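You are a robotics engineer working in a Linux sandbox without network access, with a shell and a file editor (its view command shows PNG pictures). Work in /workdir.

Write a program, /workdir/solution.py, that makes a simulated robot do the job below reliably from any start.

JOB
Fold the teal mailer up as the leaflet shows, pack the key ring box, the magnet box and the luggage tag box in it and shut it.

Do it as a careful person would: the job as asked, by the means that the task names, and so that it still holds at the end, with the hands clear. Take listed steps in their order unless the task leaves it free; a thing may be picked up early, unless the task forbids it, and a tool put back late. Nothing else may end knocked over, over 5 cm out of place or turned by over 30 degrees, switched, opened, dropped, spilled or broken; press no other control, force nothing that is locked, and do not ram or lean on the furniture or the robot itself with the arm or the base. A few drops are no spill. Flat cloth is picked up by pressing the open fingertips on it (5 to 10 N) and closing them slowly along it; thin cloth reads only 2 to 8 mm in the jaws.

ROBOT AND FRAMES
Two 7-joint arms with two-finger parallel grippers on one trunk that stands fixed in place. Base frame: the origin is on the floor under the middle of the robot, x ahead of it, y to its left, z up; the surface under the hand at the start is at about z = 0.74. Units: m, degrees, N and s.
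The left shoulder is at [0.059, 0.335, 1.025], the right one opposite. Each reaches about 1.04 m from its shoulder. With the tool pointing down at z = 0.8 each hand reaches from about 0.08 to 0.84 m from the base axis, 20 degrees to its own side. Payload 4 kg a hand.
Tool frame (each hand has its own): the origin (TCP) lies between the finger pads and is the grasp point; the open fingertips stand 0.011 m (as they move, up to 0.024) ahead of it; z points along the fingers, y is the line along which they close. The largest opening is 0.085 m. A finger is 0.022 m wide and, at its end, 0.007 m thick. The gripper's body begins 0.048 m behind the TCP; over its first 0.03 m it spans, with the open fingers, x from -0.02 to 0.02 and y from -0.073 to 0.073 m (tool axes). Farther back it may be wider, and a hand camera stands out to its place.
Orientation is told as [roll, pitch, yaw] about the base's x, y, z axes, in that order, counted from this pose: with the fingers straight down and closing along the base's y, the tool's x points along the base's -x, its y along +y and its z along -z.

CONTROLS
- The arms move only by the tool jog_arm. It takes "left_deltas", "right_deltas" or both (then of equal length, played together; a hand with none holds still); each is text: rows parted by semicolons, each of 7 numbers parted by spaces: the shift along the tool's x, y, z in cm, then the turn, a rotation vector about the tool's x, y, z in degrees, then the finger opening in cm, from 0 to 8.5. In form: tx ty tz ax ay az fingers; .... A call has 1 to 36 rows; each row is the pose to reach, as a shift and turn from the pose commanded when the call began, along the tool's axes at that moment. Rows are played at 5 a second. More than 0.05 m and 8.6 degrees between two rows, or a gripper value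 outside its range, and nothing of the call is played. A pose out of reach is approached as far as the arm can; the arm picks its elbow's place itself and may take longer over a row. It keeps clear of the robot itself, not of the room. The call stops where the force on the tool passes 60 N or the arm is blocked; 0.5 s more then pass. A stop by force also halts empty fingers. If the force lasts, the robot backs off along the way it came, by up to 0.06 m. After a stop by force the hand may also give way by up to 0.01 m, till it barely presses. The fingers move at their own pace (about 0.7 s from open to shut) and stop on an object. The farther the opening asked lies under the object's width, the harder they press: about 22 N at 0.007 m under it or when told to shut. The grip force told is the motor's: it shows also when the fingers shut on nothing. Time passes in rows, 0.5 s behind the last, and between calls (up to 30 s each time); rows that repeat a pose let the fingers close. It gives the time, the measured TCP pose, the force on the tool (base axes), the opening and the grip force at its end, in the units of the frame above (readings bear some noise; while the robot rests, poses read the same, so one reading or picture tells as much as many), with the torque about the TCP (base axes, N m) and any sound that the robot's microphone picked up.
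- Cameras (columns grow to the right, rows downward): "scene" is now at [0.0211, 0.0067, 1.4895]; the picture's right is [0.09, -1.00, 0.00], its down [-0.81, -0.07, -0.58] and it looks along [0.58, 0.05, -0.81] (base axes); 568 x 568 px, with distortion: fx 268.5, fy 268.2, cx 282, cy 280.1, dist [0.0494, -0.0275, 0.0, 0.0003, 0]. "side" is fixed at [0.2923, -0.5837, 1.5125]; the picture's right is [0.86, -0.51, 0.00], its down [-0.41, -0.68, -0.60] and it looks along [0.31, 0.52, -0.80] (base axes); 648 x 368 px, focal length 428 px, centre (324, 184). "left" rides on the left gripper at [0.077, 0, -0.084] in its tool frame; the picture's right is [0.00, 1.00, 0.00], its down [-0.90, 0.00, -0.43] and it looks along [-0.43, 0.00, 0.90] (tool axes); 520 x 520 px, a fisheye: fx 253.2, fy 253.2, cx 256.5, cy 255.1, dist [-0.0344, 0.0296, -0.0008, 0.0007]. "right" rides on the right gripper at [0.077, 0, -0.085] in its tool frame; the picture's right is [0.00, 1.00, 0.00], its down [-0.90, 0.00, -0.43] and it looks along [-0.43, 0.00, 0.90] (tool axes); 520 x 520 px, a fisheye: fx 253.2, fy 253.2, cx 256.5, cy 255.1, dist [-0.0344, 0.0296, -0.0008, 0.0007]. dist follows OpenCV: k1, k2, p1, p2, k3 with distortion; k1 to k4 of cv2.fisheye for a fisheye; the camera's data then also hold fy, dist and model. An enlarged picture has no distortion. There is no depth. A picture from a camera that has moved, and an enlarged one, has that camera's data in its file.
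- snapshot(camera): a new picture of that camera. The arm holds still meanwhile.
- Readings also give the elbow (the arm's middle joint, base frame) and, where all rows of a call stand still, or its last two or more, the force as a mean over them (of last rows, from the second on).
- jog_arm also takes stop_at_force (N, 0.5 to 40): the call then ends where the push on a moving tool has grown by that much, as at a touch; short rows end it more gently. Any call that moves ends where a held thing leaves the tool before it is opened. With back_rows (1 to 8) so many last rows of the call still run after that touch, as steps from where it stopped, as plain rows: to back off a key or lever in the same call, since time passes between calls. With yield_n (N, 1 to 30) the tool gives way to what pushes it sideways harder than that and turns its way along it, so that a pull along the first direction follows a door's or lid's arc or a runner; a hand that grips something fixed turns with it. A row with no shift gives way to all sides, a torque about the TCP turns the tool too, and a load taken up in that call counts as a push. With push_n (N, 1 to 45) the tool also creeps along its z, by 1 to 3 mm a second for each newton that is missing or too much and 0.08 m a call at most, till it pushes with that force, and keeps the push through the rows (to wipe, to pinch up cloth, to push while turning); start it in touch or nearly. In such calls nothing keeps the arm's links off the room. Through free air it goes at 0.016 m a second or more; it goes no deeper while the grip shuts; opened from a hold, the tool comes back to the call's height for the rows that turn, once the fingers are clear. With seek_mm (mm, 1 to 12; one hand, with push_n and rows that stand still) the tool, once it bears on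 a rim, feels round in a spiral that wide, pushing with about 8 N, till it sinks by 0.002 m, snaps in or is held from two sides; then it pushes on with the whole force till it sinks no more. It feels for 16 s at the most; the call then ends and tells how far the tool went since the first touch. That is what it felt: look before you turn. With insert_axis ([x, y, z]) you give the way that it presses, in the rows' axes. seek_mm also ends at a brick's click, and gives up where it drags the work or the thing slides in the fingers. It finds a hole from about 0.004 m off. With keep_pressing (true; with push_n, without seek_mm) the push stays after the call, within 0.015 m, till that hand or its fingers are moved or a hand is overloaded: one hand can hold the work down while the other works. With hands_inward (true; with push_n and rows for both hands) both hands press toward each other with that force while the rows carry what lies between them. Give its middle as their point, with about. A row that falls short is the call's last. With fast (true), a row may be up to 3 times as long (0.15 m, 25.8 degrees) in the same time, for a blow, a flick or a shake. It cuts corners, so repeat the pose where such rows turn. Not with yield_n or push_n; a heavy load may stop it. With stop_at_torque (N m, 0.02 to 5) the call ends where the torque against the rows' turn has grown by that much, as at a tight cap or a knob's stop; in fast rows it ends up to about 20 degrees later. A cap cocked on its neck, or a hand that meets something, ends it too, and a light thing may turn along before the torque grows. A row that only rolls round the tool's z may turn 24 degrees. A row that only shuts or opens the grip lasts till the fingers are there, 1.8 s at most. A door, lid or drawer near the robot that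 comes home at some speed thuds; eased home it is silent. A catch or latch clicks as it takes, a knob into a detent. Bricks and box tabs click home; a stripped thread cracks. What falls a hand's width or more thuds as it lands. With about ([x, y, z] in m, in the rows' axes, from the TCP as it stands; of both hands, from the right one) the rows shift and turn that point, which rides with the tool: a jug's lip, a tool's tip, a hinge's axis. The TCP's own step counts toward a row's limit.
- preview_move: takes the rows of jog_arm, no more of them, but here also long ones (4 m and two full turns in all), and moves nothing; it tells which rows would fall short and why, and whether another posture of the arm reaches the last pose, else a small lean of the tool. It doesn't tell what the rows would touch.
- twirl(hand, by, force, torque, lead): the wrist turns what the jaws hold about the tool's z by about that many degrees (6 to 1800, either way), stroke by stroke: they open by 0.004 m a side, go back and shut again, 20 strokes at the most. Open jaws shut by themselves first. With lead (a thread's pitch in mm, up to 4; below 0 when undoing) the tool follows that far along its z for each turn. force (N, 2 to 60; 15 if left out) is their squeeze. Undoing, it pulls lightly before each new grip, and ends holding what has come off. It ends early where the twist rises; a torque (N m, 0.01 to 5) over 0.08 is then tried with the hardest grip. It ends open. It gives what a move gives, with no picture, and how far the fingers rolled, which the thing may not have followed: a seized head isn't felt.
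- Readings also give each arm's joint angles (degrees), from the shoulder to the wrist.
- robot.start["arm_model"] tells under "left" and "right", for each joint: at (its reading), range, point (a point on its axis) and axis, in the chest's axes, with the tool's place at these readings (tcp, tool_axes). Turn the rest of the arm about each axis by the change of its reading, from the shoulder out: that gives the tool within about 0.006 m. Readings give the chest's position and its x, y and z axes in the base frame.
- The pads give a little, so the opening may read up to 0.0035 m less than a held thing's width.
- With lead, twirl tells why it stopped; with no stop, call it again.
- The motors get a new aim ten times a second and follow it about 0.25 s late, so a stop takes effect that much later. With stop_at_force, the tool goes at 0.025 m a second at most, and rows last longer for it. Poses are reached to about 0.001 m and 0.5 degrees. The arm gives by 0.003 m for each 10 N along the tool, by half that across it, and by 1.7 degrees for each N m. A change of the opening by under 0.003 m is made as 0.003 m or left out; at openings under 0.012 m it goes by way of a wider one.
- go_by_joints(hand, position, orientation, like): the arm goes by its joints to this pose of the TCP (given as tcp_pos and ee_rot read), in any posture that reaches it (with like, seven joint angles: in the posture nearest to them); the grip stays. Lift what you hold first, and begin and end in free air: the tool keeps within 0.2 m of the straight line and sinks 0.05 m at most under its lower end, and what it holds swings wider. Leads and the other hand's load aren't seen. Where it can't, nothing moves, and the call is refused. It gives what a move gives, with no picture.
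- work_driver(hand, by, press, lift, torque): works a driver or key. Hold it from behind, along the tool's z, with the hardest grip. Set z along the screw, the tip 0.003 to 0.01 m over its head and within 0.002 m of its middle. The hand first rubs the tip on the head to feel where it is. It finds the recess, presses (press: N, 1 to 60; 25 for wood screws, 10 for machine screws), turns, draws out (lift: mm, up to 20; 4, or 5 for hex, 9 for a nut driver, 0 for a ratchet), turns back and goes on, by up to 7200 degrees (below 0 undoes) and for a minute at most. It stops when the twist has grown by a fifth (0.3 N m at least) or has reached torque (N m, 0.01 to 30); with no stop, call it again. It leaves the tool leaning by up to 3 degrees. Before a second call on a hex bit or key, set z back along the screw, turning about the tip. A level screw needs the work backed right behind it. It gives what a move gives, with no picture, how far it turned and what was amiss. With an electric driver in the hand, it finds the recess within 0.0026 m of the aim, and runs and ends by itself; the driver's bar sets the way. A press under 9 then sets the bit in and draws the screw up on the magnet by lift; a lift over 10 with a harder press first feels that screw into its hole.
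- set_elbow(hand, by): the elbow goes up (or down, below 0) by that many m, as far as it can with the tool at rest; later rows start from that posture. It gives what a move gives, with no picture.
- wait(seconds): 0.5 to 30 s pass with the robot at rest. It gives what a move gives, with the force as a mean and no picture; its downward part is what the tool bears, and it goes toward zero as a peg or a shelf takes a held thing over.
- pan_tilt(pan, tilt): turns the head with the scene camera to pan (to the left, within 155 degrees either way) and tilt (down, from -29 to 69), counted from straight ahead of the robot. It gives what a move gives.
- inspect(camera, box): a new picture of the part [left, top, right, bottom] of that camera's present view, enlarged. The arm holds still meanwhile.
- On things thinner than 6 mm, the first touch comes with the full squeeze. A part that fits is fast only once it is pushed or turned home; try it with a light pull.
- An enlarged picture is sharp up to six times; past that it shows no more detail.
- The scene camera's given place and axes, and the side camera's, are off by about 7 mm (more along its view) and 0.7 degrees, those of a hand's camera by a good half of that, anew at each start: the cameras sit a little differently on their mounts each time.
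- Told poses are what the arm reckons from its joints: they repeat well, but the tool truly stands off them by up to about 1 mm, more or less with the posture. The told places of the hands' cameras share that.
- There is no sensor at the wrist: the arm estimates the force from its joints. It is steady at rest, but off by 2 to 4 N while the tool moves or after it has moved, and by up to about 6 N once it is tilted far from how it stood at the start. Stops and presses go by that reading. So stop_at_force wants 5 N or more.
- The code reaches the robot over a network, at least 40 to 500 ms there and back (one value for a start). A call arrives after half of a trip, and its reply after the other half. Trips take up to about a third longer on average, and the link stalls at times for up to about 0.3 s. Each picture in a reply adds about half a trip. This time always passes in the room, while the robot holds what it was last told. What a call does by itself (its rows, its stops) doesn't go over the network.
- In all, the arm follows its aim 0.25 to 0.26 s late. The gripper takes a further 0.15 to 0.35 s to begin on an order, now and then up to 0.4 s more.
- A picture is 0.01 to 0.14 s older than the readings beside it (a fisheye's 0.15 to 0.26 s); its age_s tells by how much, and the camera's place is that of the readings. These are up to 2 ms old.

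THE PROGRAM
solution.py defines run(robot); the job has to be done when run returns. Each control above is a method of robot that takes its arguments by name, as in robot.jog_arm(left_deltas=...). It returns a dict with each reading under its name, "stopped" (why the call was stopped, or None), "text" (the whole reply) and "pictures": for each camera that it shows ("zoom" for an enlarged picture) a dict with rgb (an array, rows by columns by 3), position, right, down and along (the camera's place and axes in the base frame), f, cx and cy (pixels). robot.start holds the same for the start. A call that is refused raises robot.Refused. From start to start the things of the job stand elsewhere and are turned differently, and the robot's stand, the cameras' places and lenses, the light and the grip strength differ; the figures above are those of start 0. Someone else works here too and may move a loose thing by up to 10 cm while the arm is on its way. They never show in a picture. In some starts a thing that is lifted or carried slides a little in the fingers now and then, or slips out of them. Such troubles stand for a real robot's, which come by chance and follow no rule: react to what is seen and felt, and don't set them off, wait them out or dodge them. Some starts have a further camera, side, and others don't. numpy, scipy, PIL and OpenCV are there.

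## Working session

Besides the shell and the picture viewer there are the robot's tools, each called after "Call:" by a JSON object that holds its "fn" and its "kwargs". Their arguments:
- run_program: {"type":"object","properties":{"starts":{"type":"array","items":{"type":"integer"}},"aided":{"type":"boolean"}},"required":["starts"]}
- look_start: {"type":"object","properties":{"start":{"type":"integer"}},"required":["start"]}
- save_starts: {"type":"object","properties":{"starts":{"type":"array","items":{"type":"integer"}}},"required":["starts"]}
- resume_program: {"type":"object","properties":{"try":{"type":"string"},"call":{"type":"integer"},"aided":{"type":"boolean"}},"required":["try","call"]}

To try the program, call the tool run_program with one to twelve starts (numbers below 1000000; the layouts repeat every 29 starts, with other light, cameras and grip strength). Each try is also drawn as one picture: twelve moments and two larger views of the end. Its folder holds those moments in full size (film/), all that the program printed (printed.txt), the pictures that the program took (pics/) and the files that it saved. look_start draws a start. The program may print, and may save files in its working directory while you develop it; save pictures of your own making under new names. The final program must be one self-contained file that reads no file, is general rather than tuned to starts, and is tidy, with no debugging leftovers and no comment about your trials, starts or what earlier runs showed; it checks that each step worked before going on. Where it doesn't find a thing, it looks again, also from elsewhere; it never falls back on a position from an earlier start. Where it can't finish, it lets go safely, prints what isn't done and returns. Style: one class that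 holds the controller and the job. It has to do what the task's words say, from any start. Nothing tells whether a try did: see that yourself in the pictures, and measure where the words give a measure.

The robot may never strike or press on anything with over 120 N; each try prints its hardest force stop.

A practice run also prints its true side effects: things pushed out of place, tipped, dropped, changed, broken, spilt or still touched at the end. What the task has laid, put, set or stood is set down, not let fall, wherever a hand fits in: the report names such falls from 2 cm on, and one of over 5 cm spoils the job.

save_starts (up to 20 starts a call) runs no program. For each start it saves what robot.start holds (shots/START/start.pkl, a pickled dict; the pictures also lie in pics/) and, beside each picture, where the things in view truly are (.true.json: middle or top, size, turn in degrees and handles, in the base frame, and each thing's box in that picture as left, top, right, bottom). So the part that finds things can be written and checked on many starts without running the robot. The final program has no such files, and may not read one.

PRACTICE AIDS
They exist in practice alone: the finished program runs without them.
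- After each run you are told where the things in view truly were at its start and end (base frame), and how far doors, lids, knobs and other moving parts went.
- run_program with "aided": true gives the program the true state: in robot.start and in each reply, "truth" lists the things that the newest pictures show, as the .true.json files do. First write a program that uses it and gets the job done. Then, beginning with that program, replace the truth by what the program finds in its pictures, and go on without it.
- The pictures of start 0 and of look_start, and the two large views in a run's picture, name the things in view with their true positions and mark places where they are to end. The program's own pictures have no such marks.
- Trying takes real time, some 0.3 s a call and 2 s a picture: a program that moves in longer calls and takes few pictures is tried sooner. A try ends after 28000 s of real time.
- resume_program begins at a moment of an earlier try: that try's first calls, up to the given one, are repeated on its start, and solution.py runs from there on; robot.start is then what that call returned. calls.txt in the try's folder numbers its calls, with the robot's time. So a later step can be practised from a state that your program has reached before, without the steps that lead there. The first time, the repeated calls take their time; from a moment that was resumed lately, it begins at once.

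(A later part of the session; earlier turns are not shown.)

Call:
{"fn": "run_program", "kwargs": {"starts": [20,21,22,23,24,25,26,27,28,1000,2017,3041]}}

```text
start 20: the program ran to its end; ended at 1117 s after 547 calls; force stops 0; side effects: none; picture: runs/061_start20/film.png
truly, at the start (base frame, m): teal mailer middle [0.447, -0.124, 0.741], turned 28.0 degrees; key ring box middle [0.488, 0.327, 0.748], turned -51.0 degrees; teal mailer inside top [0.445, -0.12, 0.743], turned 28.0 degrees; magnet box middle [0.402, -0.371, 0.748], turned 164.0 degrees; luggage tag box middle [0.39, 0.244, 0.748], turned -1.0 degrees; teal mailer left front ear middle [0.381, -0.251, 0.741], turned to -0.0 degrees (shut 90.0, open 0.0); teal mailer front wall middle [0.486, -0.197, 0.741], turned to 0.0 degrees (shut 90.0, open 0.0); teal mailer right lid wing middle [0.466, 0.073, 0.741], turned to 0.0 degrees (shut 90.0, open 0.0); teal mailer tuck flap middle [0.333, 0.09, 0.741], turned to -0.0 degrees (shut 90.0, open 0.0); teal mailer lid middle [0.369, 0.022, 0.741], turned to -0.0 degrees (shut 90.0, open 0.0); teal mailer left outer wall middle [0.332, -0.185, 0.741], turned to -0.0 degrees (shut 90.0, open 0.0); teal mailer right back ear middle [0.512, 0.004, 0.741], turned to 0.0 degrees (shut 90.0, open 0.0); teal mailer left wall top middle [0.301, -0.201, 0.741], turned to -0.0 degrees (shut 90.0, open 0.0); teal mailer right front ear middle [0.589, -0.14, 0.741], turned to -0.0 degrees (shut 90.0, open 0.0); teal mailer left inner wall middle [0.271, -0.217, 0.741], turned to -0.0 degrees (shut 90.0, open 0.0); teal mailer back wall middle [0.408, -0.05, 0.741], turned to -0.0 degrees (shut 90.0, open 0.0)
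truly, at the end (base frame, m): teal mailer middle [0.505, -0.05, 0.741], turned -90.0 degrees; key ring box middle [0.509, -0.051, 0.751], turned -89.0 degrees; teal mailer inside top [0.509, -0.05, 0.743], turned -90.0 degrees; magnet box middle [0.511, -0.051, 0.767], turned -89.0 degrees; luggage tag box middle [0.509, -0.051, 0.783], turned -90.0 degrees; teal mailer right wall top middle [0.505, -0.146, 0.804], turned to 93.9 degrees (shut 90.0, open 0.0); teal mailer right front ear middle [0.476, -0.146, 0.772], turned to 89.4 degrees (shut 90.0, open 0.0); teal mailer right outer wall middle [0.505, -0.149, 0.773], turned to 89.6 degrees (shut 90.0, open 0.0); teal mailer right lid wing middle [0.507, -0.138, 0.779], turned to 89.0 degrees (shut 90.0, open 0.0); teal mailer right inner wall middle [0.505, -0.142, 0.773], turned to 85.4 degrees (shut 90.0, open 0.0); teal mailer right back ear middle [0.533, -0.146, 0.771], turned to 89.5 degrees (shut 90.0, open 0.0); teal mailer lid middle [0.505, -0.05, 0.802], turned to 91.3 degrees (shut 90.0, open 0.0); teal mailer left wall top middle [0.505, 0.045, 0.804], turned to 93.8 degrees (shut 90.0, open 0.0); teal mailer front wall middle [0.453, -0.051, 0.773], turned to 89.2 degrees (shut 90.0, open 0.0); teal mailer tuck flap middle [0.456, -0.051, 0.772], turned to 88.3 degrees (shut 90.0, open 0.0); teal mailer left front ear middle [0.475, 0.045, 0.772], turned to 89.4 degrees (shut 90.0, open 0.0)
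truly, parts that move: teal mailer left front ear turns from 90 (shut) to 0 (open) degrees: -0 at the start, -41.7 to 152.9 on the way, 89.4 at the end; teal mailer front wall turns from 90 (shut) to 0 (open) degrees: 0 at the start, 0 to 151.9 on the way, 89.2 at the end; teal mailer right lid wing turns from 90 (shut) to 0 (open) degrees: 0 at the start, 0 to 152.2 on the way, 89 at the end; teal mailer tuck flap turns from 90 (shut) to 0 (open) degrees: -0 at the start, -0.3 to 132.2 on the way, 88.3 at the end; teal mailer lid turns from 90 (shut) to 0 (open) degrees: -0 at the start, -38.8 to 91.5 on the way, 91.3 at the end; teal mailer left outer wall turns from 90 (shut) to 0 (open) degrees: -0 at the start, -0.3 to 90.4 on the way, 89.6 at the end; teal mailer right back ear turns from 90 (shut) to 0 (open) degrees: 0 at the start, -33.4 to 149.2 on the way, 89.5 at the end; teal mailer left wall top turns from 90 (shut) to 0 (open) degrees: -0 at the start, -0.6 to 98.9 on the way, 93.8 at the end
While trying to pack the key ring box: the key ring box is not in the jaws.
The mailer is folded, packed and shut.

start 21: the program ran to its end; ended at 1145 s after 563 calls; force stops 0; side effects: none; picture: runs/061_start21/film.png
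truly, at the start (base frame, m): teal mailer middle [0.585, -0.135, 0.741], turned 36.0 degrees; key ring box middle [0.535, 0.197, 0.748], turned 132.0 degrees; teal mailer inside top [0.583, -0.132, 0.743], turned 36.0 degrees; magnet box middle [0.574, -0.361, 0.748], turned 64.0 degrees; luggage tag box middle [0.69, 0.159, 0.748], turned -64.0 degrees; teal mailer left front ear middle [0.539, -0.271, 0.741], turned to -0.0 degrees (shut 90.0, open 0.0); teal mailer right lid wing middle [0.576, 0.062, 0.741], turned to 0.0 degrees (shut 90.0, open 0.0); teal mailer left wall top middle [0.452, -0.233, 0.741], turned to -0.0 degrees (shut 90.0, open 0.0); teal mailer tuck flap middle [0.441, 0.06, 0.741], turned to -0.0 degrees (shut 90.0, open 0.0); teal mailer left outer wall middle [0.481, -0.212, 0.741], turned to -0.0 degrees (shut 90.0, open 0.0); teal mailer left inner wall middle [0.425, -0.253, 0.741], turned to -0.0 degrees (shut 90.0, open 0.0); teal mailer front wall middle [0.634, -0.202, 0.741], turned to 0.0 degrees (shut 90.0, open 0.0); teal mailer lid middle [0.487, -0.003, 0.741], turned to -0.0 degrees (shut 90.0, open 0.0); teal mailer right back ear middle [0.631, 0.0, 0.741], turned to 0.0 degrees (shut 90.0, open 0.0); teal mailer left back ear middle [0.442, -0.139, 0.741], turned to 0.0 degrees (shut 90.0, open 0.0); teal mailer back wall middle [0.536, -0.068, 0.741], turned to -0.0 degrees (shut 90.0, open 0.0)
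truly, at the end (base frame, m): teal mailer middle [0.503, -0.05, 0.741], turned -88.0 degrees; key ring box middle [0.506, -0.049, 0.751], turned 92.0 degrees; teal mailer inside top [0.507, -0.05, 0.743], turned -88.0 degrees; magnet box middle [0.508, -0.049, 0.767], turned 92.0 degrees; luggage tag box middle [0.506, -0.049, 0.783], turned -89.0 degrees; teal mailer right wall top middle [0.506, -0.145, 0.804], turned to 93.4 degrees (shut 90.0, open 0.0); teal mailer right front ear middle [0.477, -0.146, 0.772], turned to 89.4 degrees (shut 90.0, open 0.0); teal mailer right outer wall middle [0.506, -0.148, 0.773], turned to 89.6 degrees (shut 90.0, open 0.0); teal mailer right lid wing middle [0.507, -0.137, 0.779], turned to 89.3 degrees (shut 90.0, open 0.0); teal mailer right inner wall middle [0.506, -0.141, 0.773], turned to 86.0 degrees (shut 90.0, open 0.0); teal mailer right back ear middle [0.534, -0.144, 0.771], turned to 89.5 degrees (shut 90.0, open 0.0); teal mailer lid middle [0.503, -0.05, 0.802], turned to 91.3 degrees (shut 90.0, open 0.0); teal mailer left wall top middle [0.5, 0.045, 0.804], turned to 93.9 degrees (shut 90.0, open 0.0); teal mailer front wall middle [0.451, -0.051, 0.773], turned to 89.2 degrees (shut 90.0, open 0.0); teal mailer tuck flap middle [0.454, -0.051, 0.772], turned to 88.3 degrees (shut 90.0, open 0.0); teal mailer left front ear middle [0.471, 0.044, 0.772], turned to 89.6 degrees (shut 90.0, open 0.0)
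truly, parts that move: teal mailer left front ear turns from 90 (shut) to 0 (open) degrees: -0 at the start, -47.2 to 155.6 on the way, 89.6 at the end; teal mailer right lid wing turns from 90 (shut) to 0 (open) degrees: 0 at the start, 0 to 152.6 on the way, 89.3 at the end; teal mailer left wall top turns from 90 (shut) to 0 (open) degrees: -0 at the start, -0.6 to 98.5 on the way, 93.9 at the end; teal mailer tuck flap turns from 90 (shut) to 0 (open) degrees: -0 at the start, -0.7 to 132 on the way, 88.3 at the end; teal mailer left outer wall turns from 90 (shut) to 0 (open) degrees: -0 at the start, -0.2 to 90.4 on the way, 89.6 at the end; teal mailer left inner wall turns from 90 (shut) to 0 (open) degrees: -0 at the start, -0.1 to 109.2 on the way, 85.4 at the end; teal mailer front wall turns from 90 (shut) to 0 (open) degrees: 0 at the start, -0.1 to 153.3 on the way, 89.2 at the end; teal mailer lid turns from 90 (shut) to 0 (open) degrees: -0 at the start, -39.1 to 91.5 on the way, 91.3 at the end
The mailer is folded, packed and shut.

start 22: the program ran to its end; ended at 1045 s after 502 calls; force stops 0; side effects: none; picture: runs/061_start22/film.png
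truly, at the start (base frame, m): teal mailer middle [0.375, 0.109, 0.741], turned -119.0 degrees; key ring box middle [0.353, 0.425, 0.748], turned 160.0 degrees; teal mailer inside top [0.378, 0.107, 0.743], turned -119.0 degrees; magnet box middle [0.498, -0.398, 0.748], turned 132.0 degrees; luggage tag box middle [0.614, 0.378, 0.748], turned -16.0 degrees; teal mailer right lid wing middle [0.464, -0.067, 0.741], turned to 0.0 degrees (shut 90.0, open 0.0); teal mailer tuck flap middle [0.586, -0.009, 0.741], turned to -0.0 degrees (shut 90.0, open 0.0); teal mailer lid middle [0.518, 0.029, 0.741], turned to -0.0 degrees (shut 90.0, open 0.0); teal mailer right back ear middle [0.388, -0.033, 0.741], turned to 0.0 degrees (shut 90.0, open 0.0); teal mailer back wall middle [0.447, 0.069, 0.741], turned to -0.0 degrees (shut 90.0, open 0.0); teal mailer left inner wall middle [0.472, 0.283, 0.741], turned to -0.0 degrees (shut 90.0, open 0.0); teal mailer left wall top middle [0.455, 0.253, 0.741], turned to -0.0 degrees (shut 90.0, open 0.0); teal mailer left outer wall middle [0.438, 0.223, 0.741], turned to -0.0 degrees (shut 90.0, open 0.0); teal mailer left front ear middle [0.361, 0.252, 0.741], turned to -0.0 degrees (shut 90.0, open 0.0); teal mailer left lid wing middle [0.572, 0.125, 0.741], turned to 0.0 degrees (shut 90.0, open 0.0); teal mailer right outer wall middle [0.311, -0.004, 0.741], turned to -0.0 degrees (shut 90.0, open 0.0)
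truly, at the end (base frame, m): teal mailer middle [0.503, -0.051, 0.741], turned -89.0 degrees; key ring box middle [0.506, -0.049, 0.751], turned 91.0 degrees; teal mailer inside top [0.507, -0.051, 0.743], turned -89.0 degrees; magnet box middle [0.508, -0.048, 0.767], turned -89.0 degrees; luggage tag box middle [0.507, -0.049, 0.783], turned -88.0 degrees; teal mailer right wall top middle [0.505, -0.146, 0.804], turned to 94.4 degrees (shut 90.0, open 0.0); teal mailer right front ear middle [0.476, -0.147, 0.772], turned to 89.4 degrees (shut 90.0, open 0.0); teal mailer right outer wall middle [0.505, -0.149, 0.773], turned to 89.6 degrees (shut 90.0, open 0.0); teal mailer right lid wing middle [0.506, -0.137, 0.779], turned to 91.2 degrees (shut 90.0, open 0.0); teal mailer right inner wall middle [0.505, -0.142, 0.773], turned to 84.9 degrees (shut 90.0, open 0.0); teal mailer right back ear middle [0.533, -0.146, 0.771], turned to 89.5 degrees (shut 90.0, open 0.0); teal mailer lid middle [0.504, -0.051, 0.802], turned to 91.3 degrees (shut 90.0, open 0.0); teal mailer left wall top middle [0.502, 0.044, 0.804], turned to 94.0 degrees (shut 90.0, open 0.0); teal mailer front wall middle [0.451, -0.052, 0.773], turned to 89.2 degrees (shut 90.0, open 0.0); teal mailer tuck flap middle [0.454, -0.052, 0.772], turned to 88.3 degrees (shut 90.0, open 0.0); teal mailer left front ear middle [0.472, 0.044, 0.772], turned to 89.4 degrees (shut 90.0, open 0.0)
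truly, parts that move: teal mailer right lid wing turns from 90 (shut) to 0 (open) degrees: 0 at the start, 0 to 154.7 on the way, 91.2 at the end; teal mailer tuck flap turns from 90 (shut) to 0 (open) degrees: -0 at the start, -0 to 132.4 on the way, 88.3 at the end; teal mailer lid turns from 90 (shut) to 0 (open) degrees: -0 at the start, -38.4 to 91.5 on the way, 91.3 at the end; teal mailer right back ear turns from 90 (shut) to 0 (open) degrees: 0 at the start, -42.7 to 152.1 on the way, 89.5 at the end; teal mailer back wall turns from 90 (shut) to 0 (open) degrees: -0 at the start, -0 to 152 on the way, 91.2 at the end; teal mailer left inner wall turns from 90 (shut) to 0 (open) degrees: -0 at the start, -0.2 to 108.8 on the way, 85.3 at the end; teal mailer left wall top turns from 90 (shut) to 0 (open) degrees: -0 at the start, -0.6 to 98.5 on the way, 94 at the end; teal mailer left outer wall turns from 90 (shut) to 0 (open) degrees: -0 at the start, -0.6 to 90.4 on the way, 89.6 at the end
The mailer is folded, packed and shut.

start 23: the program ran to its end; ended at 1082 s after 512 calls; force stops 0; side effects: none; picture: runs/061_start23/film.png
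truly, at the start (base frame, m): teal mailer middle [0.518, -0.049, 0.741], turned -18.0 degrees; key ring box middle [0.403, 0.308, 0.748], turned -2.0 degrees; teal mailer inside top [0.52, -0.045, 0.743], turned -18.0 degrees; magnet box middle [0.454, -0.322, 0.748], turned 23.0 degrees; luggage tag box middle [0.596, 0.294, 0.748], turned -38.0 degrees; teal mailer front wall middle [0.492, -0.127, 0.741], turned to 0.0 degrees (shut 90.0, open 0.0); teal mailer right front ear middle [0.604, -0.163, 0.741], turned to -0.0 degrees (shut 90.0, open 0.0); teal mailer right outer wall middle [0.642, -0.09, 0.741], turned to -0.0 degrees (shut 90.0, open 0.0); teal mailer left front ear middle [0.381, -0.089, 0.741], turned to -0.0 degrees (shut 90.0, open 0.0); teal mailer right wall top middle [0.675, -0.101, 0.741], turned to -0.0 degrees (shut 90.0, open 0.0); teal mailer right inner wall middle [0.707, -0.111, 0.741], turned to -0.0 degrees (shut 90.0, open 0.0); teal mailer left outer wall middle [0.395, -0.007, 0.741], turned to -0.0 degrees (shut 90.0, open 0.0); teal mailer back wall middle [0.545, 0.03, 0.741], turned to -0.0 degrees (shut 90.0, open 0.0); teal mailer right back ear middle [0.656, -0.008, 0.741], turned to 0.0 degrees (shut 90.0, open 0.0); teal mailer left lid wing middle [0.466, 0.142, 0.741], turned to 0.0 degrees (shut 90.0, open 0.0); teal mailer left wall top middle [0.362, 0.004, 0.741], turned to -0.0 degrees (shut 90.0, open 0.0)
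truly, at the end (base frame, m): teal mailer middle [0.503, -0.054, 0.741], turned -92.0 degrees; key ring box middle [0.509, -0.055, 0.751], turned -92.0 degrees; teal mailer inside top [0.507, -0.054, 0.743], turned -92.0 degrees; magnet box middle [0.504, -0.054, 0.767], turned 87.0 degrees; luggage tag box middle [0.507, -0.055, 0.783], turned -92.0 degrees; teal mailer right wall top middle [0.499, -0.149, 0.804], turned to 93.2 degrees (shut 90.0, open 0.0); teal mailer right front ear middle [0.47, -0.148, 0.772], turned to 89.4 degrees (shut 90.0, open 0.0); teal mailer right outer wall middle [0.499, -0.152, 0.773], turned to 89.6 degrees (shut 90.0, open 0.0); teal mailer right lid wing middle [0.501, -0.141, 0.779], turned to 89.0 degrees (shut 90.0, open 0.0); teal mailer right inner wall middle [0.499, -0.145, 0.773], turned to 86.1 degrees (shut 90.0, open 0.0); teal mailer right back ear middle [0.527, -0.15, 0.771], turned to 89.5 degrees (shut 90.0, open 0.0); teal mailer lid middle [0.503, -0.054, 0.802], turned to 91.3 degrees (shut 90.0, open 0.0); teal mailer front wall middle [0.451, -0.052, 0.773], turned to 89.2 degrees (shut 90.0, open 0.0); teal mailer tuck flap middle [0.454, -0.052, 0.772], turned to 88.3 degrees (shut 90.0, open 0.0); teal mailer left wall top middle [0.507, 0.041, 0.804], turned to 94.0 degrees (shut 90.0, open 0.0); teal mailer left front ear middle [0.478, 0.042, 0.772], turned to 89.4 degrees (shut 90.0, open 0.0)
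truly, parts that move: teal mailer front wall turns from 90 (shut) to 0 (open) degrees: 0 at the start, -0.1 to 151.9 on the way, 89.2 at the end; teal mailer right front ear turns from 90 (shut) to 0 (open) degrees: -0 at the start, -41.8 to 154.6 on the way, 89.4 at the end; teal mailer right outer wall turns from 90 (shut) to 0 (open) degrees: -0 at the start, -0 to 90.4 on the way, 89.6 at the end; teal mailer left front ear turns from 90 (shut) to 0 (open) degrees: -0 at the start, -41.8 to 152.2 on the way, 89.4 at the end; teal mailer right wall top turns from 90 (shut) to 0 (open) degrees: -0 at the start, -0 to 94.3 on the way, 93.2 at the end; teal mailer right inner wall turns from 90 (shut) to 0 (open) degrees: -0 at the start, -0 to 110.2 on the way, 86.1 at the end; teal mailer left outer wall turns from 90 (shut) to 0 (open) degrees: -0 at the start, -0.2 to 90.4 on the way, 89.6 at the end; teal mailer back wall turns from 90 (shut) to 0 (open) degrees: -0 at the start, -0 to 151.6 on the way, 91.2 at the end
The mailer is folded, packed and shut.

start 24: the program ran to its end; ended at 1258 s after 512 calls; force stops 0; side effects: none; picture: runs/061_start24/film.png
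truly, at the start (base frame, m): teal mailer middle [0.459, -0.062, 0.741], turned -32.0 degrees; key ring box middle [0.473, 0.281, 0.748], turned -122.0 degrees; teal mailer inside top [0.461, -0.059, 0.743], turned -32.0 degrees; magnet box middle [0.346, -0.263, 0.748], turned 135.0 degrees; luggage tag box middle [0.434, 0.413, 0.748], turned 4.0 degrees; teal mailer right front ear middle [0.516, -0.193, 0.741], turned to -0.0 degrees (shut 90.0, open 0.0); teal mailer right outer wall middle [0.569, -0.131, 0.741], turned to -0.0 degrees (shut 90.0, open 0.0); teal mailer right wall top middle [0.599, -0.149, 0.741], turned to -0.0 degrees (shut 90.0, open 0.0); teal mailer front wall middle [0.415, -0.132, 0.741], turned to 0.0 degrees (shut 90.0, open 0.0); teal mailer right inner wall middle [0.628, -0.167, 0.741], turned to -0.0 degrees (shut 90.0, open 0.0); teal mailer right back ear middle [0.602, -0.055, 0.741], turned to 0.0 degrees (shut 90.0, open 0.0); teal mailer back wall middle [0.503, 0.009, 0.741], turned to -0.0 degrees (shut 90.0, open 0.0); teal mailer tuck flap middle [0.587, 0.143, 0.741], turned to -0.0 degrees (shut 90.0, open 0.0); teal mailer left lid wing middle [0.453, 0.136, 0.741], turned to 0.0 degrees (shut 90.0, open 0.0); teal mailer left front ear middle [0.316, -0.069, 0.741], turned to -0.0 degrees (shut 90.0, open 0.0); teal mailer right lid wing middle [0.639, 0.019, 0.741], turned to 0.0 degrees (shut 90.0, open 0.0)
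truly, at the end (base frame, m): teal mailer middle [0.501, -0.051, 0.741], turned -91.0 degrees; key ring box middle [0.505, -0.05, 0.751], turned 89.0 degrees; teal mailer inside top [0.505, -0.051, 0.743], turned -91.0 degrees; luggage tag box middle [0.506, -0.049, 0.783], turned -91.0 degrees; teal mailer right wall top middle [0.499, -0.146, 0.804], turned to 94.1 degrees (shut 90.0, open 0.0); teal mailer right outer wall middle [0.499, -0.149, 0.773], turned to 89.6 degrees (shut 90.0, open 0.0); teal mailer right lid wing middle [0.5, -0.138, 0.779], turned to 89.0 degrees (shut 90.0, open 0.0); teal mailer right inner wall middle [0.499, -0.142, 0.773], turned to 85.2 degrees (shut 90.0, open 0.0); teal mailer right back ear middle [0.527, -0.146, 0.771], turned to 89.5 degrees (shut 90.0, open 0.0); teal mailer lid middle [0.501, -0.051, 0.802], turned to 91.3 degrees (shut 90.0, open 0.0); teal mailer left wall top middle [0.504, 0.045, 0.804], turned to 93.6 degrees (shut 90.0, open 0.0); teal mailer front wall middle [0.449, -0.049, 0.773], turned to 89.2 degrees (shut 90.0, open 0.0); teal mailer tuck flap middle [0.452, -0.049, 0.772], turned to 88.3 degrees (shut 90.0, open 0.0); teal mailer left front ear middle [0.474, 0.045, 0.772], turned to 89.5 degrees (shut 90.0, open 0.0)
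truly, parts that move: teal mailer right front ear turns from 90 (shut) to 0 (open) degrees: -0 at the start, -48.1 to 153.3 on the way, 89.4 at the end; teal mailer right outer wall turns from 90 (shut) to 0 (open) degrees: -0 at the start, -0 to 90.4 on the way, 89.6 at the end; teal mailer right wall top turns from 90 (shut) to 0 (open) degrees: -0 at the start, -0 to 94.7 on the way, 94.1 at the end; teal mailer front wall turns from 90 (shut) to 0 (open) degrees: 0 at the start, 0 to 153.6 on the way, 89.2 at the end; teal mailer right inner wall turns from 90 (shut) to 0 (open) degrees: -0 at the start, -0 to 110.3 on the way, 85.2 at the end; teal mailer right back ear turns from 90 (shut) to 0 (open) degrees: 0 at the start, -38.1 to 149 on the way, 89.5 at the end; teal mailer back wall turns from 90 (shut) to 0 (open) degrees: -0 at the start, -0 to 150.8 on the way, 91.2 at the end; teal mailer tuck flap turns from 90 (shut) to 0 (open) degrees: -0 at the start, -0.2 to 132.5 on the way, 88.3 at the end
The mailer is folded, packed and shut.

start 25: the program ran to its end; ended at 1494 s after 665 calls; force stops 0; side effects: none; picture: runs/061_start25/film.png
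truly, at the start (base frame, m): teal mailer middle [0.337, 0.0, 0.741], turned -97.0 degrees; key ring box middle [0.573, 0.168, 0.748], turned -6.0 degrees; teal mailer inside top [0.341, -0.001, 0.743], turned -97.0 degrees; magnet box middle [0.389, -0.388, 0.748], turned 44.0 degrees; luggage tag box middle [0.48, 0.339, 0.748], turned 74.0 degrees; teal mailer right back ear middle [0.404, -0.127, 0.741], turned to 0.0 degrees (shut 90.0, open 0.0); teal mailer right lid wing middle [0.487, -0.129, 0.741], turned to 0.0 degrees (shut 90.0, open 0.0); teal mailer left inner wall middle [0.36, 0.197, 0.741], turned to -0.0 degrees (shut 90.0, open 0.0); teal mailer back wall middle [0.419, -0.01, 0.741], turned to -0.0 degrees (shut 90.0, open 0.0); teal mailer lid middle [0.5, -0.02, 0.741], turned to -0.0 degrees (shut 90.0, open 0.0); teal mailer right outer wall middle [0.321, -0.129, 0.741], turned to -0.0 degrees (shut 90.0, open 0.0); teal mailer right wall top middle [0.317, -0.164, 0.741], turned to -0.0 degrees (shut 90.0, open 0.0); teal mailer left wall top middle [0.356, 0.163, 0.741], turned to -0.0 degrees (shut 90.0, open 0.0); teal mailer right inner wall middle [0.313, -0.198, 0.741], turned to -0.0 degrees (shut 90.0, open 0.0); teal mailer left back ear middle [0.431, 0.107, 0.741], turned to 0.0 degrees (shut 90.0, open 0.0); teal mailer tuck flap middle [0.577, -0.029, 0.741], turned to -0.0 degrees (shut 90.0, open 0.0)
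truly, at the end (base frame, m): teal mailer middle [0.506, -0.074, 0.741], turned -88.0 degrees; key ring box middle [0.507, -0.071, 0.751], turned -87.0 degrees; teal mailer inside top [0.51, -0.073, 0.743], turned -88.0 degrees; magnet box middle [0.51, -0.07, 0.767], turned 92.0 degrees; luggage tag box middle [0.508, -0.07, 0.783], turned -87.0 degrees; teal mailer right lid wing middle [0.553, -0.159, 0.859], turned to 88.5 degrees (shut 90.0, open 0.0); teal mailer right wall top middle [0.51, -0.169, 0.804], turned to 94.2 degrees (shut 90.0, open 0.0); teal mailer right front ear middle [0.481, -0.17, 0.772], turned to 89.4 degrees (shut 90.0, open 0.0); teal mailer tuck flap middle [0.559, -0.071, 0.911], turned to 83.6 degrees (shut 90.0, open 0.0); teal mailer right outer wall middle [0.51, -0.172, 0.773], turned to 89.6 degrees (shut 90.0, open 0.0); teal mailer right inner wall middle [0.51, -0.165, 0.773], turned to 85.1 degrees (shut 90.0, open 0.0); teal mailer right back ear middle [0.539, -0.167, 0.772], turned to 89.4 degrees (shut 90.0, open 0.0); teal mailer lid middle [0.571, -0.071, 0.853], turned to -15.9 degrees (shut 90.0, open 0.0); teal mailer front wall middle [0.454, -0.076, 0.773], turned to 89.6 degrees (shut 90.0, open 0.0); teal mailer left lid wing middle [0.545, 0.016, 0.859], turned to 88.7 degrees (shut 90.0, open 0.0); teal mailer left wall top middle [0.502, 0.022, 0.804], turned to 92.2 degrees (shut 90.0, open 0.0)
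truly, parts that move: teal mailer right back ear turns from 90 (shut) to 0 (open) degrees: 0 at the start, -54 to 147 on the way, 89.4 at the end; teal mailer right lid wing turns from 90 (shut) to 0 (open) degrees: 0 at the start, 0 to 152 on the way, 88.5 at the end; teal mailer left inner wall turns from 90 (shut) to 0 (open) degrees: -0 at the start, -0.1 to 109.4 on the way, 87.2 at the end; teal mailer back wall turns from 90 (shut) to 0 (open) degrees: -0 at the start, -0 to 155.1 on the way, 89.9 at the end; teal mailer lid turns from 90 (shut) to 0 (open) degrees: -0 at the start, -40.7 to 8.8 on the way, -15.9 at the end; teal mailer right outer wall turns from 90 (shut) to 0 (open) degrees: -0 at the start, -0 to 90.4 on the way, 89.6 at the end; teal mailer right wall top turns from 90 (shut) to 0 (open) degrees: -0 at the start, -0 to 94.5 on the way, 94.2 at the end; teal mailer left wall top turns from 90 (shut) to 0 (open) degrees: -0 at the start, -0.6 to 98 on the way, 92.2 at the end
While trying to set the magnet box aside: the magnet box is no longer where it was.
While trying to pack the magnet box: the magnet box caught on something.
While trying to fold the flap: stopped (left hand): the held thing left the tool; the commanded pose is now the measured one.
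While trying to fold the flap: the right hand fell short.
While trying to shut the lid: the right hand met nothing where it should.
While trying to shut the lid: the right hand met nothing where it should.
While trying to shut the lid: the right hand met nothing where it should.
While trying to shut the lid: the right hand met nothing where it should.
While trying to shut the lid: the right hand met nothing where it should.
Not done: shut the lid.

start 26: the program ran to its end; ended at 1091 s after 518 calls; force stops 0; side effects: none; picture: runs/061_start26/film.png
truly, at the start (base frame, m): teal mailer middle [0.33, 0.09, 0.741], turned -73.0 degrees; key ring box middle [0.403, 0.471, 0.748], turned -65.0 degrees; teal mailer inside top [0.334, 0.091, 0.743], turned -73.0 degrees; magnet box middle [0.288, -0.282, 0.748], turned 159.0 degrees; luggage tag box middle [0.289, 0.383, 0.748], turned -167.0 degrees; teal mailer right outer wall middle [0.368, -0.034, 0.741], turned to -0.0 degrees (shut 90.0, open 0.0); teal mailer right wall top middle [0.379, -0.067, 0.741], turned to -0.0 degrees (shut 90.0, open 0.0); teal mailer right inner wall middle [0.389, -0.1, 0.741], turned to -0.0 degrees (shut 90.0, open 0.0); teal mailer right back ear middle [0.443, 0.002, 0.741], turned to 0.0 degrees (shut 90.0, open 0.0); teal mailer right front ear middle [0.287, -0.046, 0.741], turned to -0.0 degrees (shut 90.0, open 0.0); teal mailer back wall middle [0.41, 0.115, 0.741], turned to -0.0 degrees (shut 90.0, open 0.0); teal mailer front wall middle [0.251, 0.066, 0.741], turned to 0.0 degrees (shut 90.0, open 0.0); teal mailer right lid wing middle [0.52, 0.033, 0.741], turned to 0.0 degrees (shut 90.0, open 0.0); teal mailer lid middle [0.487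, 0.138, 0.741], turned to -0.0 degrees (shut 90.0, open 0.0); teal mailer left lid wing middle [0.455, 0.244, 0.741], turned to 0.0 degrees (shut 90.0, open 0.0); teal mailer left back ear middle [0.373, 0.226, 0.741], turned to 0.0 degrees (shut 90.0, open 0.0)
truly, at the end (base frame, m): teal mailer middle [0.475, -0.051, 0.741], turned -90.0 degrees; key ring box middle [0.478, -0.051, 0.751], turned -90.0 degrees; teal mailer inside top [0.479, -0.051, 0.743], turned -90.0 degrees; magnet box middle [0.482, -0.05, 0.767], turned -89.0 degrees; luggage tag box middle [0.477, -0.051, 0.783], turned 90.0 degrees; teal mailer right wall top middle [0.476, -0.147, 0.804], turned to 94.7 degrees (shut 90.0, open 0.0); teal mailer right front ear middle [0.446, -0.147, 0.772], turned to 89.4 degrees (shut 90.0, open 0.0); teal mailer right outer wall middle [0.476, -0.15, 0.773], turned to 89.6 degrees (shut 90.0, open 0.0); teal mailer right lid wing middle [0.477, -0.139, 0.779], turned to 89.7 degrees (shut 90.0, open 0.0); teal mailer right inner wall middle [0.476, -0.143, 0.773], turned to 84.7 degrees (shut 90.0, open 0.0); teal mailer right back ear middle [0.504, -0.146, 0.771], turned to 89.5 degrees (shut 90.0, open 0.0); teal mailer lid middle [0.476, -0.051, 0.802], turned to 91.3 degrees (shut 90.0, open 0.0); teal mailer left wall top middle [0.475, 0.044, 0.804], turned to 94.0 degrees (shut 90.0, open 0.0); teal mailer front wall middle [0.424, -0.052, 0.773], turned to 89.2 degrees (shut 90.0, open 0.0); teal mailer tuck flap middle [0.427, -0.052, 0.772], turned to 88.3 degrees (shut 90.0, open 0.0); teal mailer left front ear middle [0.446, 0.044, 0.772], turned to 89.4 degrees (shut 90.0, open 0.0)
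truly, parts that move: teal mailer right outer wall turns from 90 (shut) to 0 (open) degrees: -0 at the start, -0 to 90.4 on the way, 89.6 at the end; teal mailer right wall top turns from 90 (shut) to 0 (open) degrees: -0 at the start, -0 to 95 on the way, 94.7 at the end; teal mailer right inner wall turns from 90 (shut) to 0 (open) degrees: -0 at the start, -0 to 109.3 on the way, 84.7 at the end; teal mailer right back ear turns from 90 (shut) to 0 (open) degrees: 0 at the start, -44.6 to 152.9 on the way, 89.5 at the end; teal mailer right front ear turns from 90 (shut) to 0 (open) degrees: -0 at the start, -48.2 to 153.9 on the way, 89.4 at the end; teal mailer back wall turns from 90 (shut) to 0 (open) degrees: -0 at the start, -0 to 152.4 on the way, 91.2 at the end; teal mailer front wall turns from 90 (shut) to 0 (open) degrees: 0 at the start, 0 to 153.6 on the way, 89.2 at the end; teal mailer right lid wing turns from 90 (shut) to 0 (open) degrees: 0 at the start, 0 to 153.9 on the way, 89.7 at the end
The mailer is folded, packed and shut.

start 27: the program ran to its end; ended at 1199 s after 488 calls; force stops 0; side effects: none; picture: runs/061_start27/film.png
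truly, at the start (base frame, m): teal mailer middle [0.387, 0.084, 0.741], turned -87.0 degrees; key ring box middle [0.499, 0.304, 0.748], turned 4.0 degrees; teal mailer inside top [0.391, 0.084, 0.743], turned -87.0 degrees; magnet box middle [0.528, -0.091, 0.748], turned -130.0 degrees; luggage tag box middle [0.427, 0.439, 0.748], turned 131.0 degrees; teal mailer right back ear middle [0.474, -0.029, 0.741], turned to 0.0 degrees (shut 90.0, open 0.0); teal mailer right outer wall middle [0.394, -0.046, 0.741], turned to -0.0 degrees (shut 90.0, open 0.0); teal mailer right wall top middle [0.395, -0.081, 0.741], turned to -0.0 degrees (shut 90.0, open 0.0); teal mailer right inner wall middle [0.397, -0.114, 0.741], turned to -0.0 degrees (shut 90.0, open 0.0); teal mailer right lid wing middle [0.557, -0.018, 0.741], turned to 0.0 degrees (shut 90.0, open 0.0); teal mailer left inner wall middle [0.378, 0.283, 0.741], turned to -0.0 degrees (shut 90.0, open 0.0); teal mailer back wall middle [0.47, 0.088, 0.741], turned to -0.0 degrees (shut 90.0, open 0.0); teal mailer right front ear middle [0.311, -0.037, 0.741], turned to -0.0 degrees (shut 90.0, open 0.0); teal mailer left wall top middle [0.379, 0.249, 0.741], turned to -0.0 degrees (shut 90.0, open 0.0); teal mailer left back ear middle [0.463, 0.205, 0.741], turned to 0.0 degrees (shut 90.0, open 0.0); teal mailer left lid wing middle [0.546, 0.202, 0.741], turned to 0.0 degrees (shut 90.0, open 0.0)
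truly, at the end (base frame, m): teal mailer middle [0.504, -0.052, 0.741], turned -90.0 degrees; key ring box middle [0.506, -0.051, 0.751], turned -90.0 degrees; teal mailer inside top [0.508, -0.052, 0.743], turned -90.0 degrees; magnet box middle [0.508, -0.051, 0.767], turned -90.0 degrees; luggage tag box middle [0.507, -0.052, 0.783], turned 90.0 degrees; teal mailer right wall top middle [0.503, -0.147, 0.804], turned to 94.3 degrees (shut 90.0, open 0.0); teal mailer right front ear middle [0.474, -0.147, 0.772], turned to 89.4 degrees (shut 90.0, open 0.0); teal mailer right outer wall middle [0.503, -0.15, 0.773], turned to 89.6 degrees (shut 90.0, open 0.0); teal mailer right lid wing middle [0.505, -0.139, 0.779], turned to 89.0 degrees (shut 90.0, open 0.0); teal mailer right inner wall middle [0.504, -0.143, 0.773], turned to 85.1 degrees (shut 90.0, open 0.0); teal mailer right back ear middle [0.532, -0.147, 0.771], turned to 89.5 degrees (shut 90.0, open 0.0); teal mailer lid middle [0.504, -0.052, 0.802], turned to 91.3 degrees (shut 90.0, open 0.0); teal mailer front wall middle [0.452, -0.052, 0.773], turned to 89.2 degrees (shut 90.0, open 0.0); teal mailer left wall top middle [0.504, 0.043, 0.804], turned to 93.5 degrees (shut 90.0, open 0.0); teal mailer tuck flap middle [0.455, -0.052, 0.772], turned to 88.3 degrees (shut 90.0, open 0.0); teal mailer left front ear middle [0.475, 0.043, 0.772], turned to 89.5 degrees (shut 90.0, open 0.0)
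truly, parts that move: teal mailer right back ear turns from 90 (shut) to 0 (open) degrees: 0 at the start, -38.7 to 148.7 on the way, 89.5 at the end; teal mailer right outer wall turns from 90 (shut) to 0 (open) degrees: -0 at the start, -0 to 90.3 on the way, 89.6 at the end; teal mailer right wall top turns from 90 (shut) to 0 (open) degrees: -0 at the start, -0 to 94.3 on the way, 94.3 at the end; teal mailer right inner wall turns from 90 (shut) to 0 (open) degrees: -0 at the start, -0 to 107 on the way, 85.1 at the end; teal mailer right lid wing turns from 90 (shut) to 0 (open) degrees: 0 at the start, 0 to 152.8 on the way, 89 at the end; teal mailer left inner wall turns from 90 (shut) to 0 (open) degrees: -0 at the start, -0.2 to 109.6 on the way, 85.9 at the end; teal mailer back wall turns from 90 (shut) to 0 (open) degrees: -0 at the start, -0 to 150.9 on the way, 91.2 at the end; teal mailer right front ear turns from 90 (shut) to 0 (open) degrees: -0 at the start, -48.3 to 154.9 on the way, 89.4 at the end
While trying to fold the right back ear in: go_by_joints was refused: it found no way there; nothing moved.
The mailer is folded, packed and shut.

start 28: the program ran to its end; ended at 1109 s after 530 calls; force stops 0; side effects: none; picture: runs/061_start28/film.png
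truly, at the start (base frame, m): teal mailer middle [0.544, -0.063, 0.741], turned -144.0 degrees; key ring box middle [0.435, 0.284, 0.748], turned -51.0 degrees; teal mailer inside top [0.546, -0.066, 0.743], turned -144.0 degrees; magnet box middle [0.556, -0.379, 0.748], turned 70.0 degrees; luggage tag box middle [0.758, 0.243, 0.748], turned -157.0 degrees; teal mailer right back ear middle [0.496, -0.198, 0.741], turned to 0.0 degrees (shut 90.0, open 0.0); teal mailer right outer wall middle [0.438, -0.139, 0.741], turned to -0.0 degrees (shut 90.0, open 0.0); teal mailer back wall middle [0.592, -0.131, 0.741], turned to -0.0 degrees (shut 90.0, open 0.0); teal mailer right lid wing middle [0.55, -0.261, 0.741], turned to 0.0 degrees (shut 90.0, open 0.0); teal mailer right wall top middle [0.41, -0.159, 0.741], turned to -0.0 degrees (shut 90.0, open 0.0); teal mailer lid middle [0.64, -0.197, 0.741], turned to -0.0 degrees (shut 90.0, open 0.0); teal mailer right inner wall middle [0.382, -0.179, 0.741], turned to -0.0 degrees (shut 90.0, open 0.0); teal mailer right front ear middle [0.401, -0.065, 0.741], turned to -0.0 degrees (shut 90.0, open 0.0); teal mailer front wall middle [0.496, 0.004, 0.741], turned to 0.0 degrees (shut 90.0, open 0.0); teal mailer tuck flap middle [0.685, -0.26, 0.741], turned to -0.0 degrees (shut 90.0, open 0.0); teal mailer left front ear middle [0.592, 0.072, 0.741], turned to -0.0 degrees (shut 90.0, open 0.0)
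truly, at the end (base frame, m): teal mailer middle [0.503, -0.05, 0.741], turned -87.0 degrees; key ring box middle [0.508, -0.05, 0.751], turned -87.0 degrees; teal mailer inside top [0.507, -0.05, 0.743], turned -87.0 degrees; magnet box middle [0.508, -0.049, 0.767], turned 93.0 degrees; luggage tag box middle [0.507, -0.049, 0.783], turned 93.0 degrees; teal mailer right wall top middle [0.508, -0.145, 0.804], turned to 93.6 degrees (shut 90.0, open 0.0); teal mailer right front ear middle [0.478, -0.147, 0.772], turned to 89.4 degrees (shut 90.0, open 0.0); teal mailer right outer wall middle [0.508, -0.149, 0.773], turned to 89.6 degrees (shut 90.0, open 0.0); teal mailer right lid wing middle [0.509, -0.137, 0.779], turned to 89.3 degrees (shut 90.0, open 0.0); teal mailer right inner wall middle [0.507, -0.142, 0.773], turned to 85.8 degrees (shut 90.0, open 0.0); teal mailer right back ear middle [0.536, -0.144, 0.771], turned to 89.5 degrees (shut 90.0, open 0.0); teal mailer lid middle [0.503, -0.05, 0.802], turned to 91.3 degrees (shut 90.0, open 0.0); teal mailer left wall top middle [0.499, 0.045, 0.804], turned to 94.0 degrees (shut 90.0, open 0.0); teal mailer front wall middle [0.451, -0.053, 0.773], turned to 89.2 degrees (shut 90.0, open 0.0); teal mailer tuck flap middle [0.454, -0.053, 0.772], turned to 88.3 degrees (shut 90.0, open 0.0); teal mailer left front ear middle [0.469, 0.043, 0.772], turned to 89.4 degrees (shut 90.0, open 0.0)
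truly, parts that move: teal mailer right back ear turns from 90 (shut) to 0 (open) degrees: 0 at the start, -40.3 to 148.7 on the way, 89.5 at the end; teal mailer right outer wall turns from 90 (shut) to 0 (open) degrees: -0 at the start, -0 to 90.4 on the way, 89.6 at the end; teal mailer back wall turns from 90 (shut) to 0 (open) degrees: -0 at the start, -0 to 151.3 on the way, 91.2 at the end; teal mailer right lid wing turns from 90 (shut) to 0 (open) degrees: 0 at the start, 0 to 153.3 on the way, 89.3 at the end; teal mailer right wall top turns from 90 (shut) to 0 (open) degrees: -0 at the start, -0 to 94.3 on the way, 93.6 at the end; teal mailer lid turns from 90 (shut) to 0 (open) degrees: -0 at the start, -38.1 to 91.5 on the way, 91.3 at the end; teal mailer right inner wall turns from 90 (shut) to 0 (open) degrees: -0 at the start, -0 to 108.8 on the way, 85.8 at the end; teal mailer right front ear turns from 90 (shut) to 0 (open) degrees: -0 at the start, -42.3 to 153.1 on the way, 89.4 at the end
The mailer is folded, packed and shut.

start 1000: the program ran to its end; ended at 1132 s after 521 calls; force stops 0; side effects: none; picture: runs/061_start1000/film.png
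truly, at the start (base frame, m): teal mailer middle [0.436, 0.109, 0.741], turned 165.0 degrees; key ring box middle [0.413, 0.448, 0.748], turned 12.0 degrees; teal mailer inside top [0.435, 0.105, 0.743], turned 165.0 degrees; magnet box middle [0.288, -0.256, 0.748], turned 82.0 degrees; luggage tag box middle [0.535, 0.386, 0.748], turned -14.0 degrees; teal mailer lid middle [0.394, -0.05, 0.741], turned to -0.0 degrees (shut 90.0, open 0.0); teal mailer back wall middle [0.415, 0.029, 0.741], turned to -0.0 degrees (shut 90.0, open 0.0); teal mailer right lid wing middle [0.287, -0.021, 0.741], turned to 0.0 degrees (shut 90.0, open 0.0); teal mailer tuck flap middle [0.374, -0.125, 0.741], turned to -0.0 degrees (shut 90.0, open 0.0); teal mailer right back ear middle [0.301, 0.06, 0.741], turned to 0.0 degrees (shut 90.0, open 0.0); teal mailer left lid wing middle [0.5, -0.078, 0.741], turned to 0.0 degrees (shut 90.0, open 0.0); teal mailer right front ear middle [0.343, 0.218, 0.741], turned to -0.0 degrees (shut 90.0, open 0.0); teal mailer left back ear middle [0.529, 0.0, 0.741], turned to 0.0 degrees (shut 90.0, open 0.0); teal mailer front wall middle [0.457, 0.189, 0.741], turned to 0.0 degrees (shut 90.0, open 0.0); teal mailer right outer wall middle [0.31, 0.142, 0.741], turned to -0.0 degrees (shut 90.0, open 0.0); teal mailer right wall top middle [0.277, 0.151, 0.741], turned to -0.0 degrees (shut 90.0, open 0.0)
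truly, at the end (base frame, m): teal mailer middle [0.47, -0.052, 0.741], turned -92.0 degrees; key ring box middle [0.473, -0.052, 0.751], turned -92.0 degrees; teal mailer inside top [0.474, -0.052, 0.743], turned -92.0 degrees; magnet box middle [0.472, -0.052, 0.767], turned 88.0 degrees; luggage tag box middle [0.476, -0.053, 0.783], turned -91.0 degrees; teal mailer right wall top middle [0.467, -0.147, 0.804], turned to 94.3 degrees (shut 90.0, open 0.0); teal mailer right outer wall middle [0.467, -0.151, 0.773], turned to 89.6 degrees (shut 90.0, open 0.0); teal mailer right lid wing middle [0.469, -0.139, 0.779], turned to 89.0 degrees (shut 90.0, open 0.0); teal mailer right inner wall middle [0.467, -0.143, 0.773], turned to 85.0 degrees (shut 90.0, open 0.0); teal mailer right back ear middle [0.496, -0.148, 0.771], turned to 89.5 degrees (shut 90.0, open 0.0); teal mailer lid middle [0.471, -0.052, 0.802], turned to 91.3 degrees (shut 90.0, open 0.0); teal mailer left wall top middle [0.473, 0.043, 0.804], turned to 93.5 degrees (shut 90.0, open 0.0); teal mailer front wall middle [0.418, -0.05, 0.773], turned to 89.2 degrees (shut 90.0, open 0.0); teal mailer tuck flap middle [0.421, -0.051, 0.772], turned to 88.3 degrees (shut 90.0, open 0.0); teal mailer left front ear middle [0.444, 0.044, 0.772], turned to 89.4 degrees (shut 90.0, open 0.0); teal mailer left outer wall middle [0.473, 0.046, 0.773], turned to 89.6 degrees (shut 90.0, open 0.0)
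truly, parts that move: teal mailer lid turns from 90 (shut) to 0 (open) degrees: -0 at the start, -37.5 to 91.5 on the way, 91.3 at the end; teal mailer back wall turns from 90 (shut) to 0 (open) degrees: -0 at the start, -0 to 153.3 on the way, 91.2 at the end; teal mailer right lid wing turns from 90 (shut) to 0 (open) degrees: 0 at the start, 0 to 151 on the way, 89 at the end; teal mailer tuck flap turns from 90 (shut) to 0 (open) degrees: -0 at the start, -1 to 131.6 on the way, 88.3 at the end; teal mailer right back ear turns from 90 (shut) to 0 (open) degrees: 0 at the start, -47.7 to 149.1 on the way, 89.5 at the end; teal mailer left lid wing turns from 90 (shut) to 0 (open) degrees: 0 at the start, 0 to 153.4 on the way, 90 at the end; teal mailer right front ear turns from 90 (shut) to 0 (open) degrees: -0 at the start, -45.5 to 155.5 on the way, 89.4 at the end; teal mailer left back ear turns from 90 (shut) to 0 (open) degrees: 0 at the start, -47.7 to 149.7 on the way, 89.5 at the end
The mailer is folded, packed and shut.

start 2017: the program ran to its end; ended at 1350 s after 535 calls; force stops 0; side effects: none; picture: runs/061_start2017/film.png
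truly, at the start (base frame, m): teal mailer middle [0.427, -0.001, 0.742], turned -110.0 degrees; key ring box middle [0.327, 0.338, 0.748], turned 32.0 degrees; teal mailer inside top [0.431, -0.002, 0.743], turned -110.0 degrees; magnet box middle [0.366, -0.366, 0.748], turned 10.0 degrees; luggage tag box middle [0.63, 0.209, 0.748], turned 90.0 degrees; teal mailer left inner wall middle [0.496, 0.186, 0.742], turned to -0.0 degrees (shut 90.0, open 0.0); teal mailer right lid wing middle [0.544, -0.161, 0.742], turned to 0.0 degrees (shut 90.0, open 0.0); teal mailer right back ear middle [0.464, -0.139, 0.742], turned to 0.0 degrees (shut 90.0, open 0.0); teal mailer left wall top middle [0.484, 0.154, 0.742], turned to -0.0 degrees (shut 90.0, open 0.0); teal mailer lid middle [0.582, -0.057, 0.742], turned to -0.0 degrees (shut 90.0, open 0.0); teal mailer back wall middle [0.505, -0.029, 0.742], turned to 0.0 degrees (shut 90.0, open 0.0); teal mailer left outer wall middle [0.472, 0.121, 0.742], turned to -0.0 degrees (shut 90.0, open 0.0); teal mailer right outer wall middle [0.383, -0.123, 0.742], turned to -0.0 degrees (shut 90.0, open 0.0); teal mailer tuck flap middle [0.655, -0.084, 0.741], turned to -0.0 degrees (shut 90.0, open 0.0); teal mailer right wall top middle [0.371, -0.156, 0.742], turned to -0.0 degrees (shut 90.0, open 0.0); teal mailer left front ear middle [0.391, 0.138, 0.741], turned to -0.0 degrees (shut 90.0, open 0.0)
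truly, at the end (base frame, m): teal mailer middle [0.491, -0.053, 0.741], turned -92.0 degrees; key ring box middle [0.491, -0.055, 0.751], turned -92.0 degrees; teal mailer inside top [0.495, -0.053, 0.743], turned -92.0 degrees; magnet box middle [0.497, -0.053, 0.767], turned 88.0 degrees; luggage tag box middle [0.498, -0.053, 0.783], turned -92.0 degrees; teal mailer right wall top middle [0.488, -0.148, 0.804], turned to 93.4 degrees (shut 90.0, open 0.0); teal mailer right front ear middle [0.459, -0.147, 0.772], turned to 89.4 degrees (shut 90.0, open 0.0); teal mailer right outer wall middle [0.488, -0.152, 0.773], turned to 89.6 degrees (shut 90.0, open 0.0); teal mailer right lid wing middle [0.49, -0.14, 0.779], turned to 90.2 degrees (shut 90.0, open 0.0); teal mailer right inner wall middle [0.488, -0.144, 0.773], turned to 85.9 degrees (shut 90.0, open 0.0); teal mailer right back ear middle [0.516, -0.149, 0.771], turned to 89.5 degrees (shut 90.0, open 0.0); teal mailer lid middle [0.492, -0.053, 0.802], turned to 91.2 degrees (shut 90.0, open 0.0); teal mailer left wall top middle [0.495, 0.042, 0.804], turned to 93.8 degrees (shut 90.0, open 0.0); teal mailer front wall middle [0.439, -0.051, 0.773], turned to 89.2 degrees (shut 90.0, open 0.0); teal mailer tuck flap middle [0.442, -0.051, 0.772], turned to 88.4 degrees (shut 90.0, open 0.0); teal mailer left front ear middle [0.465, 0.043, 0.772], turned to 89.6 degrees (shut 90.0, open 0.0)
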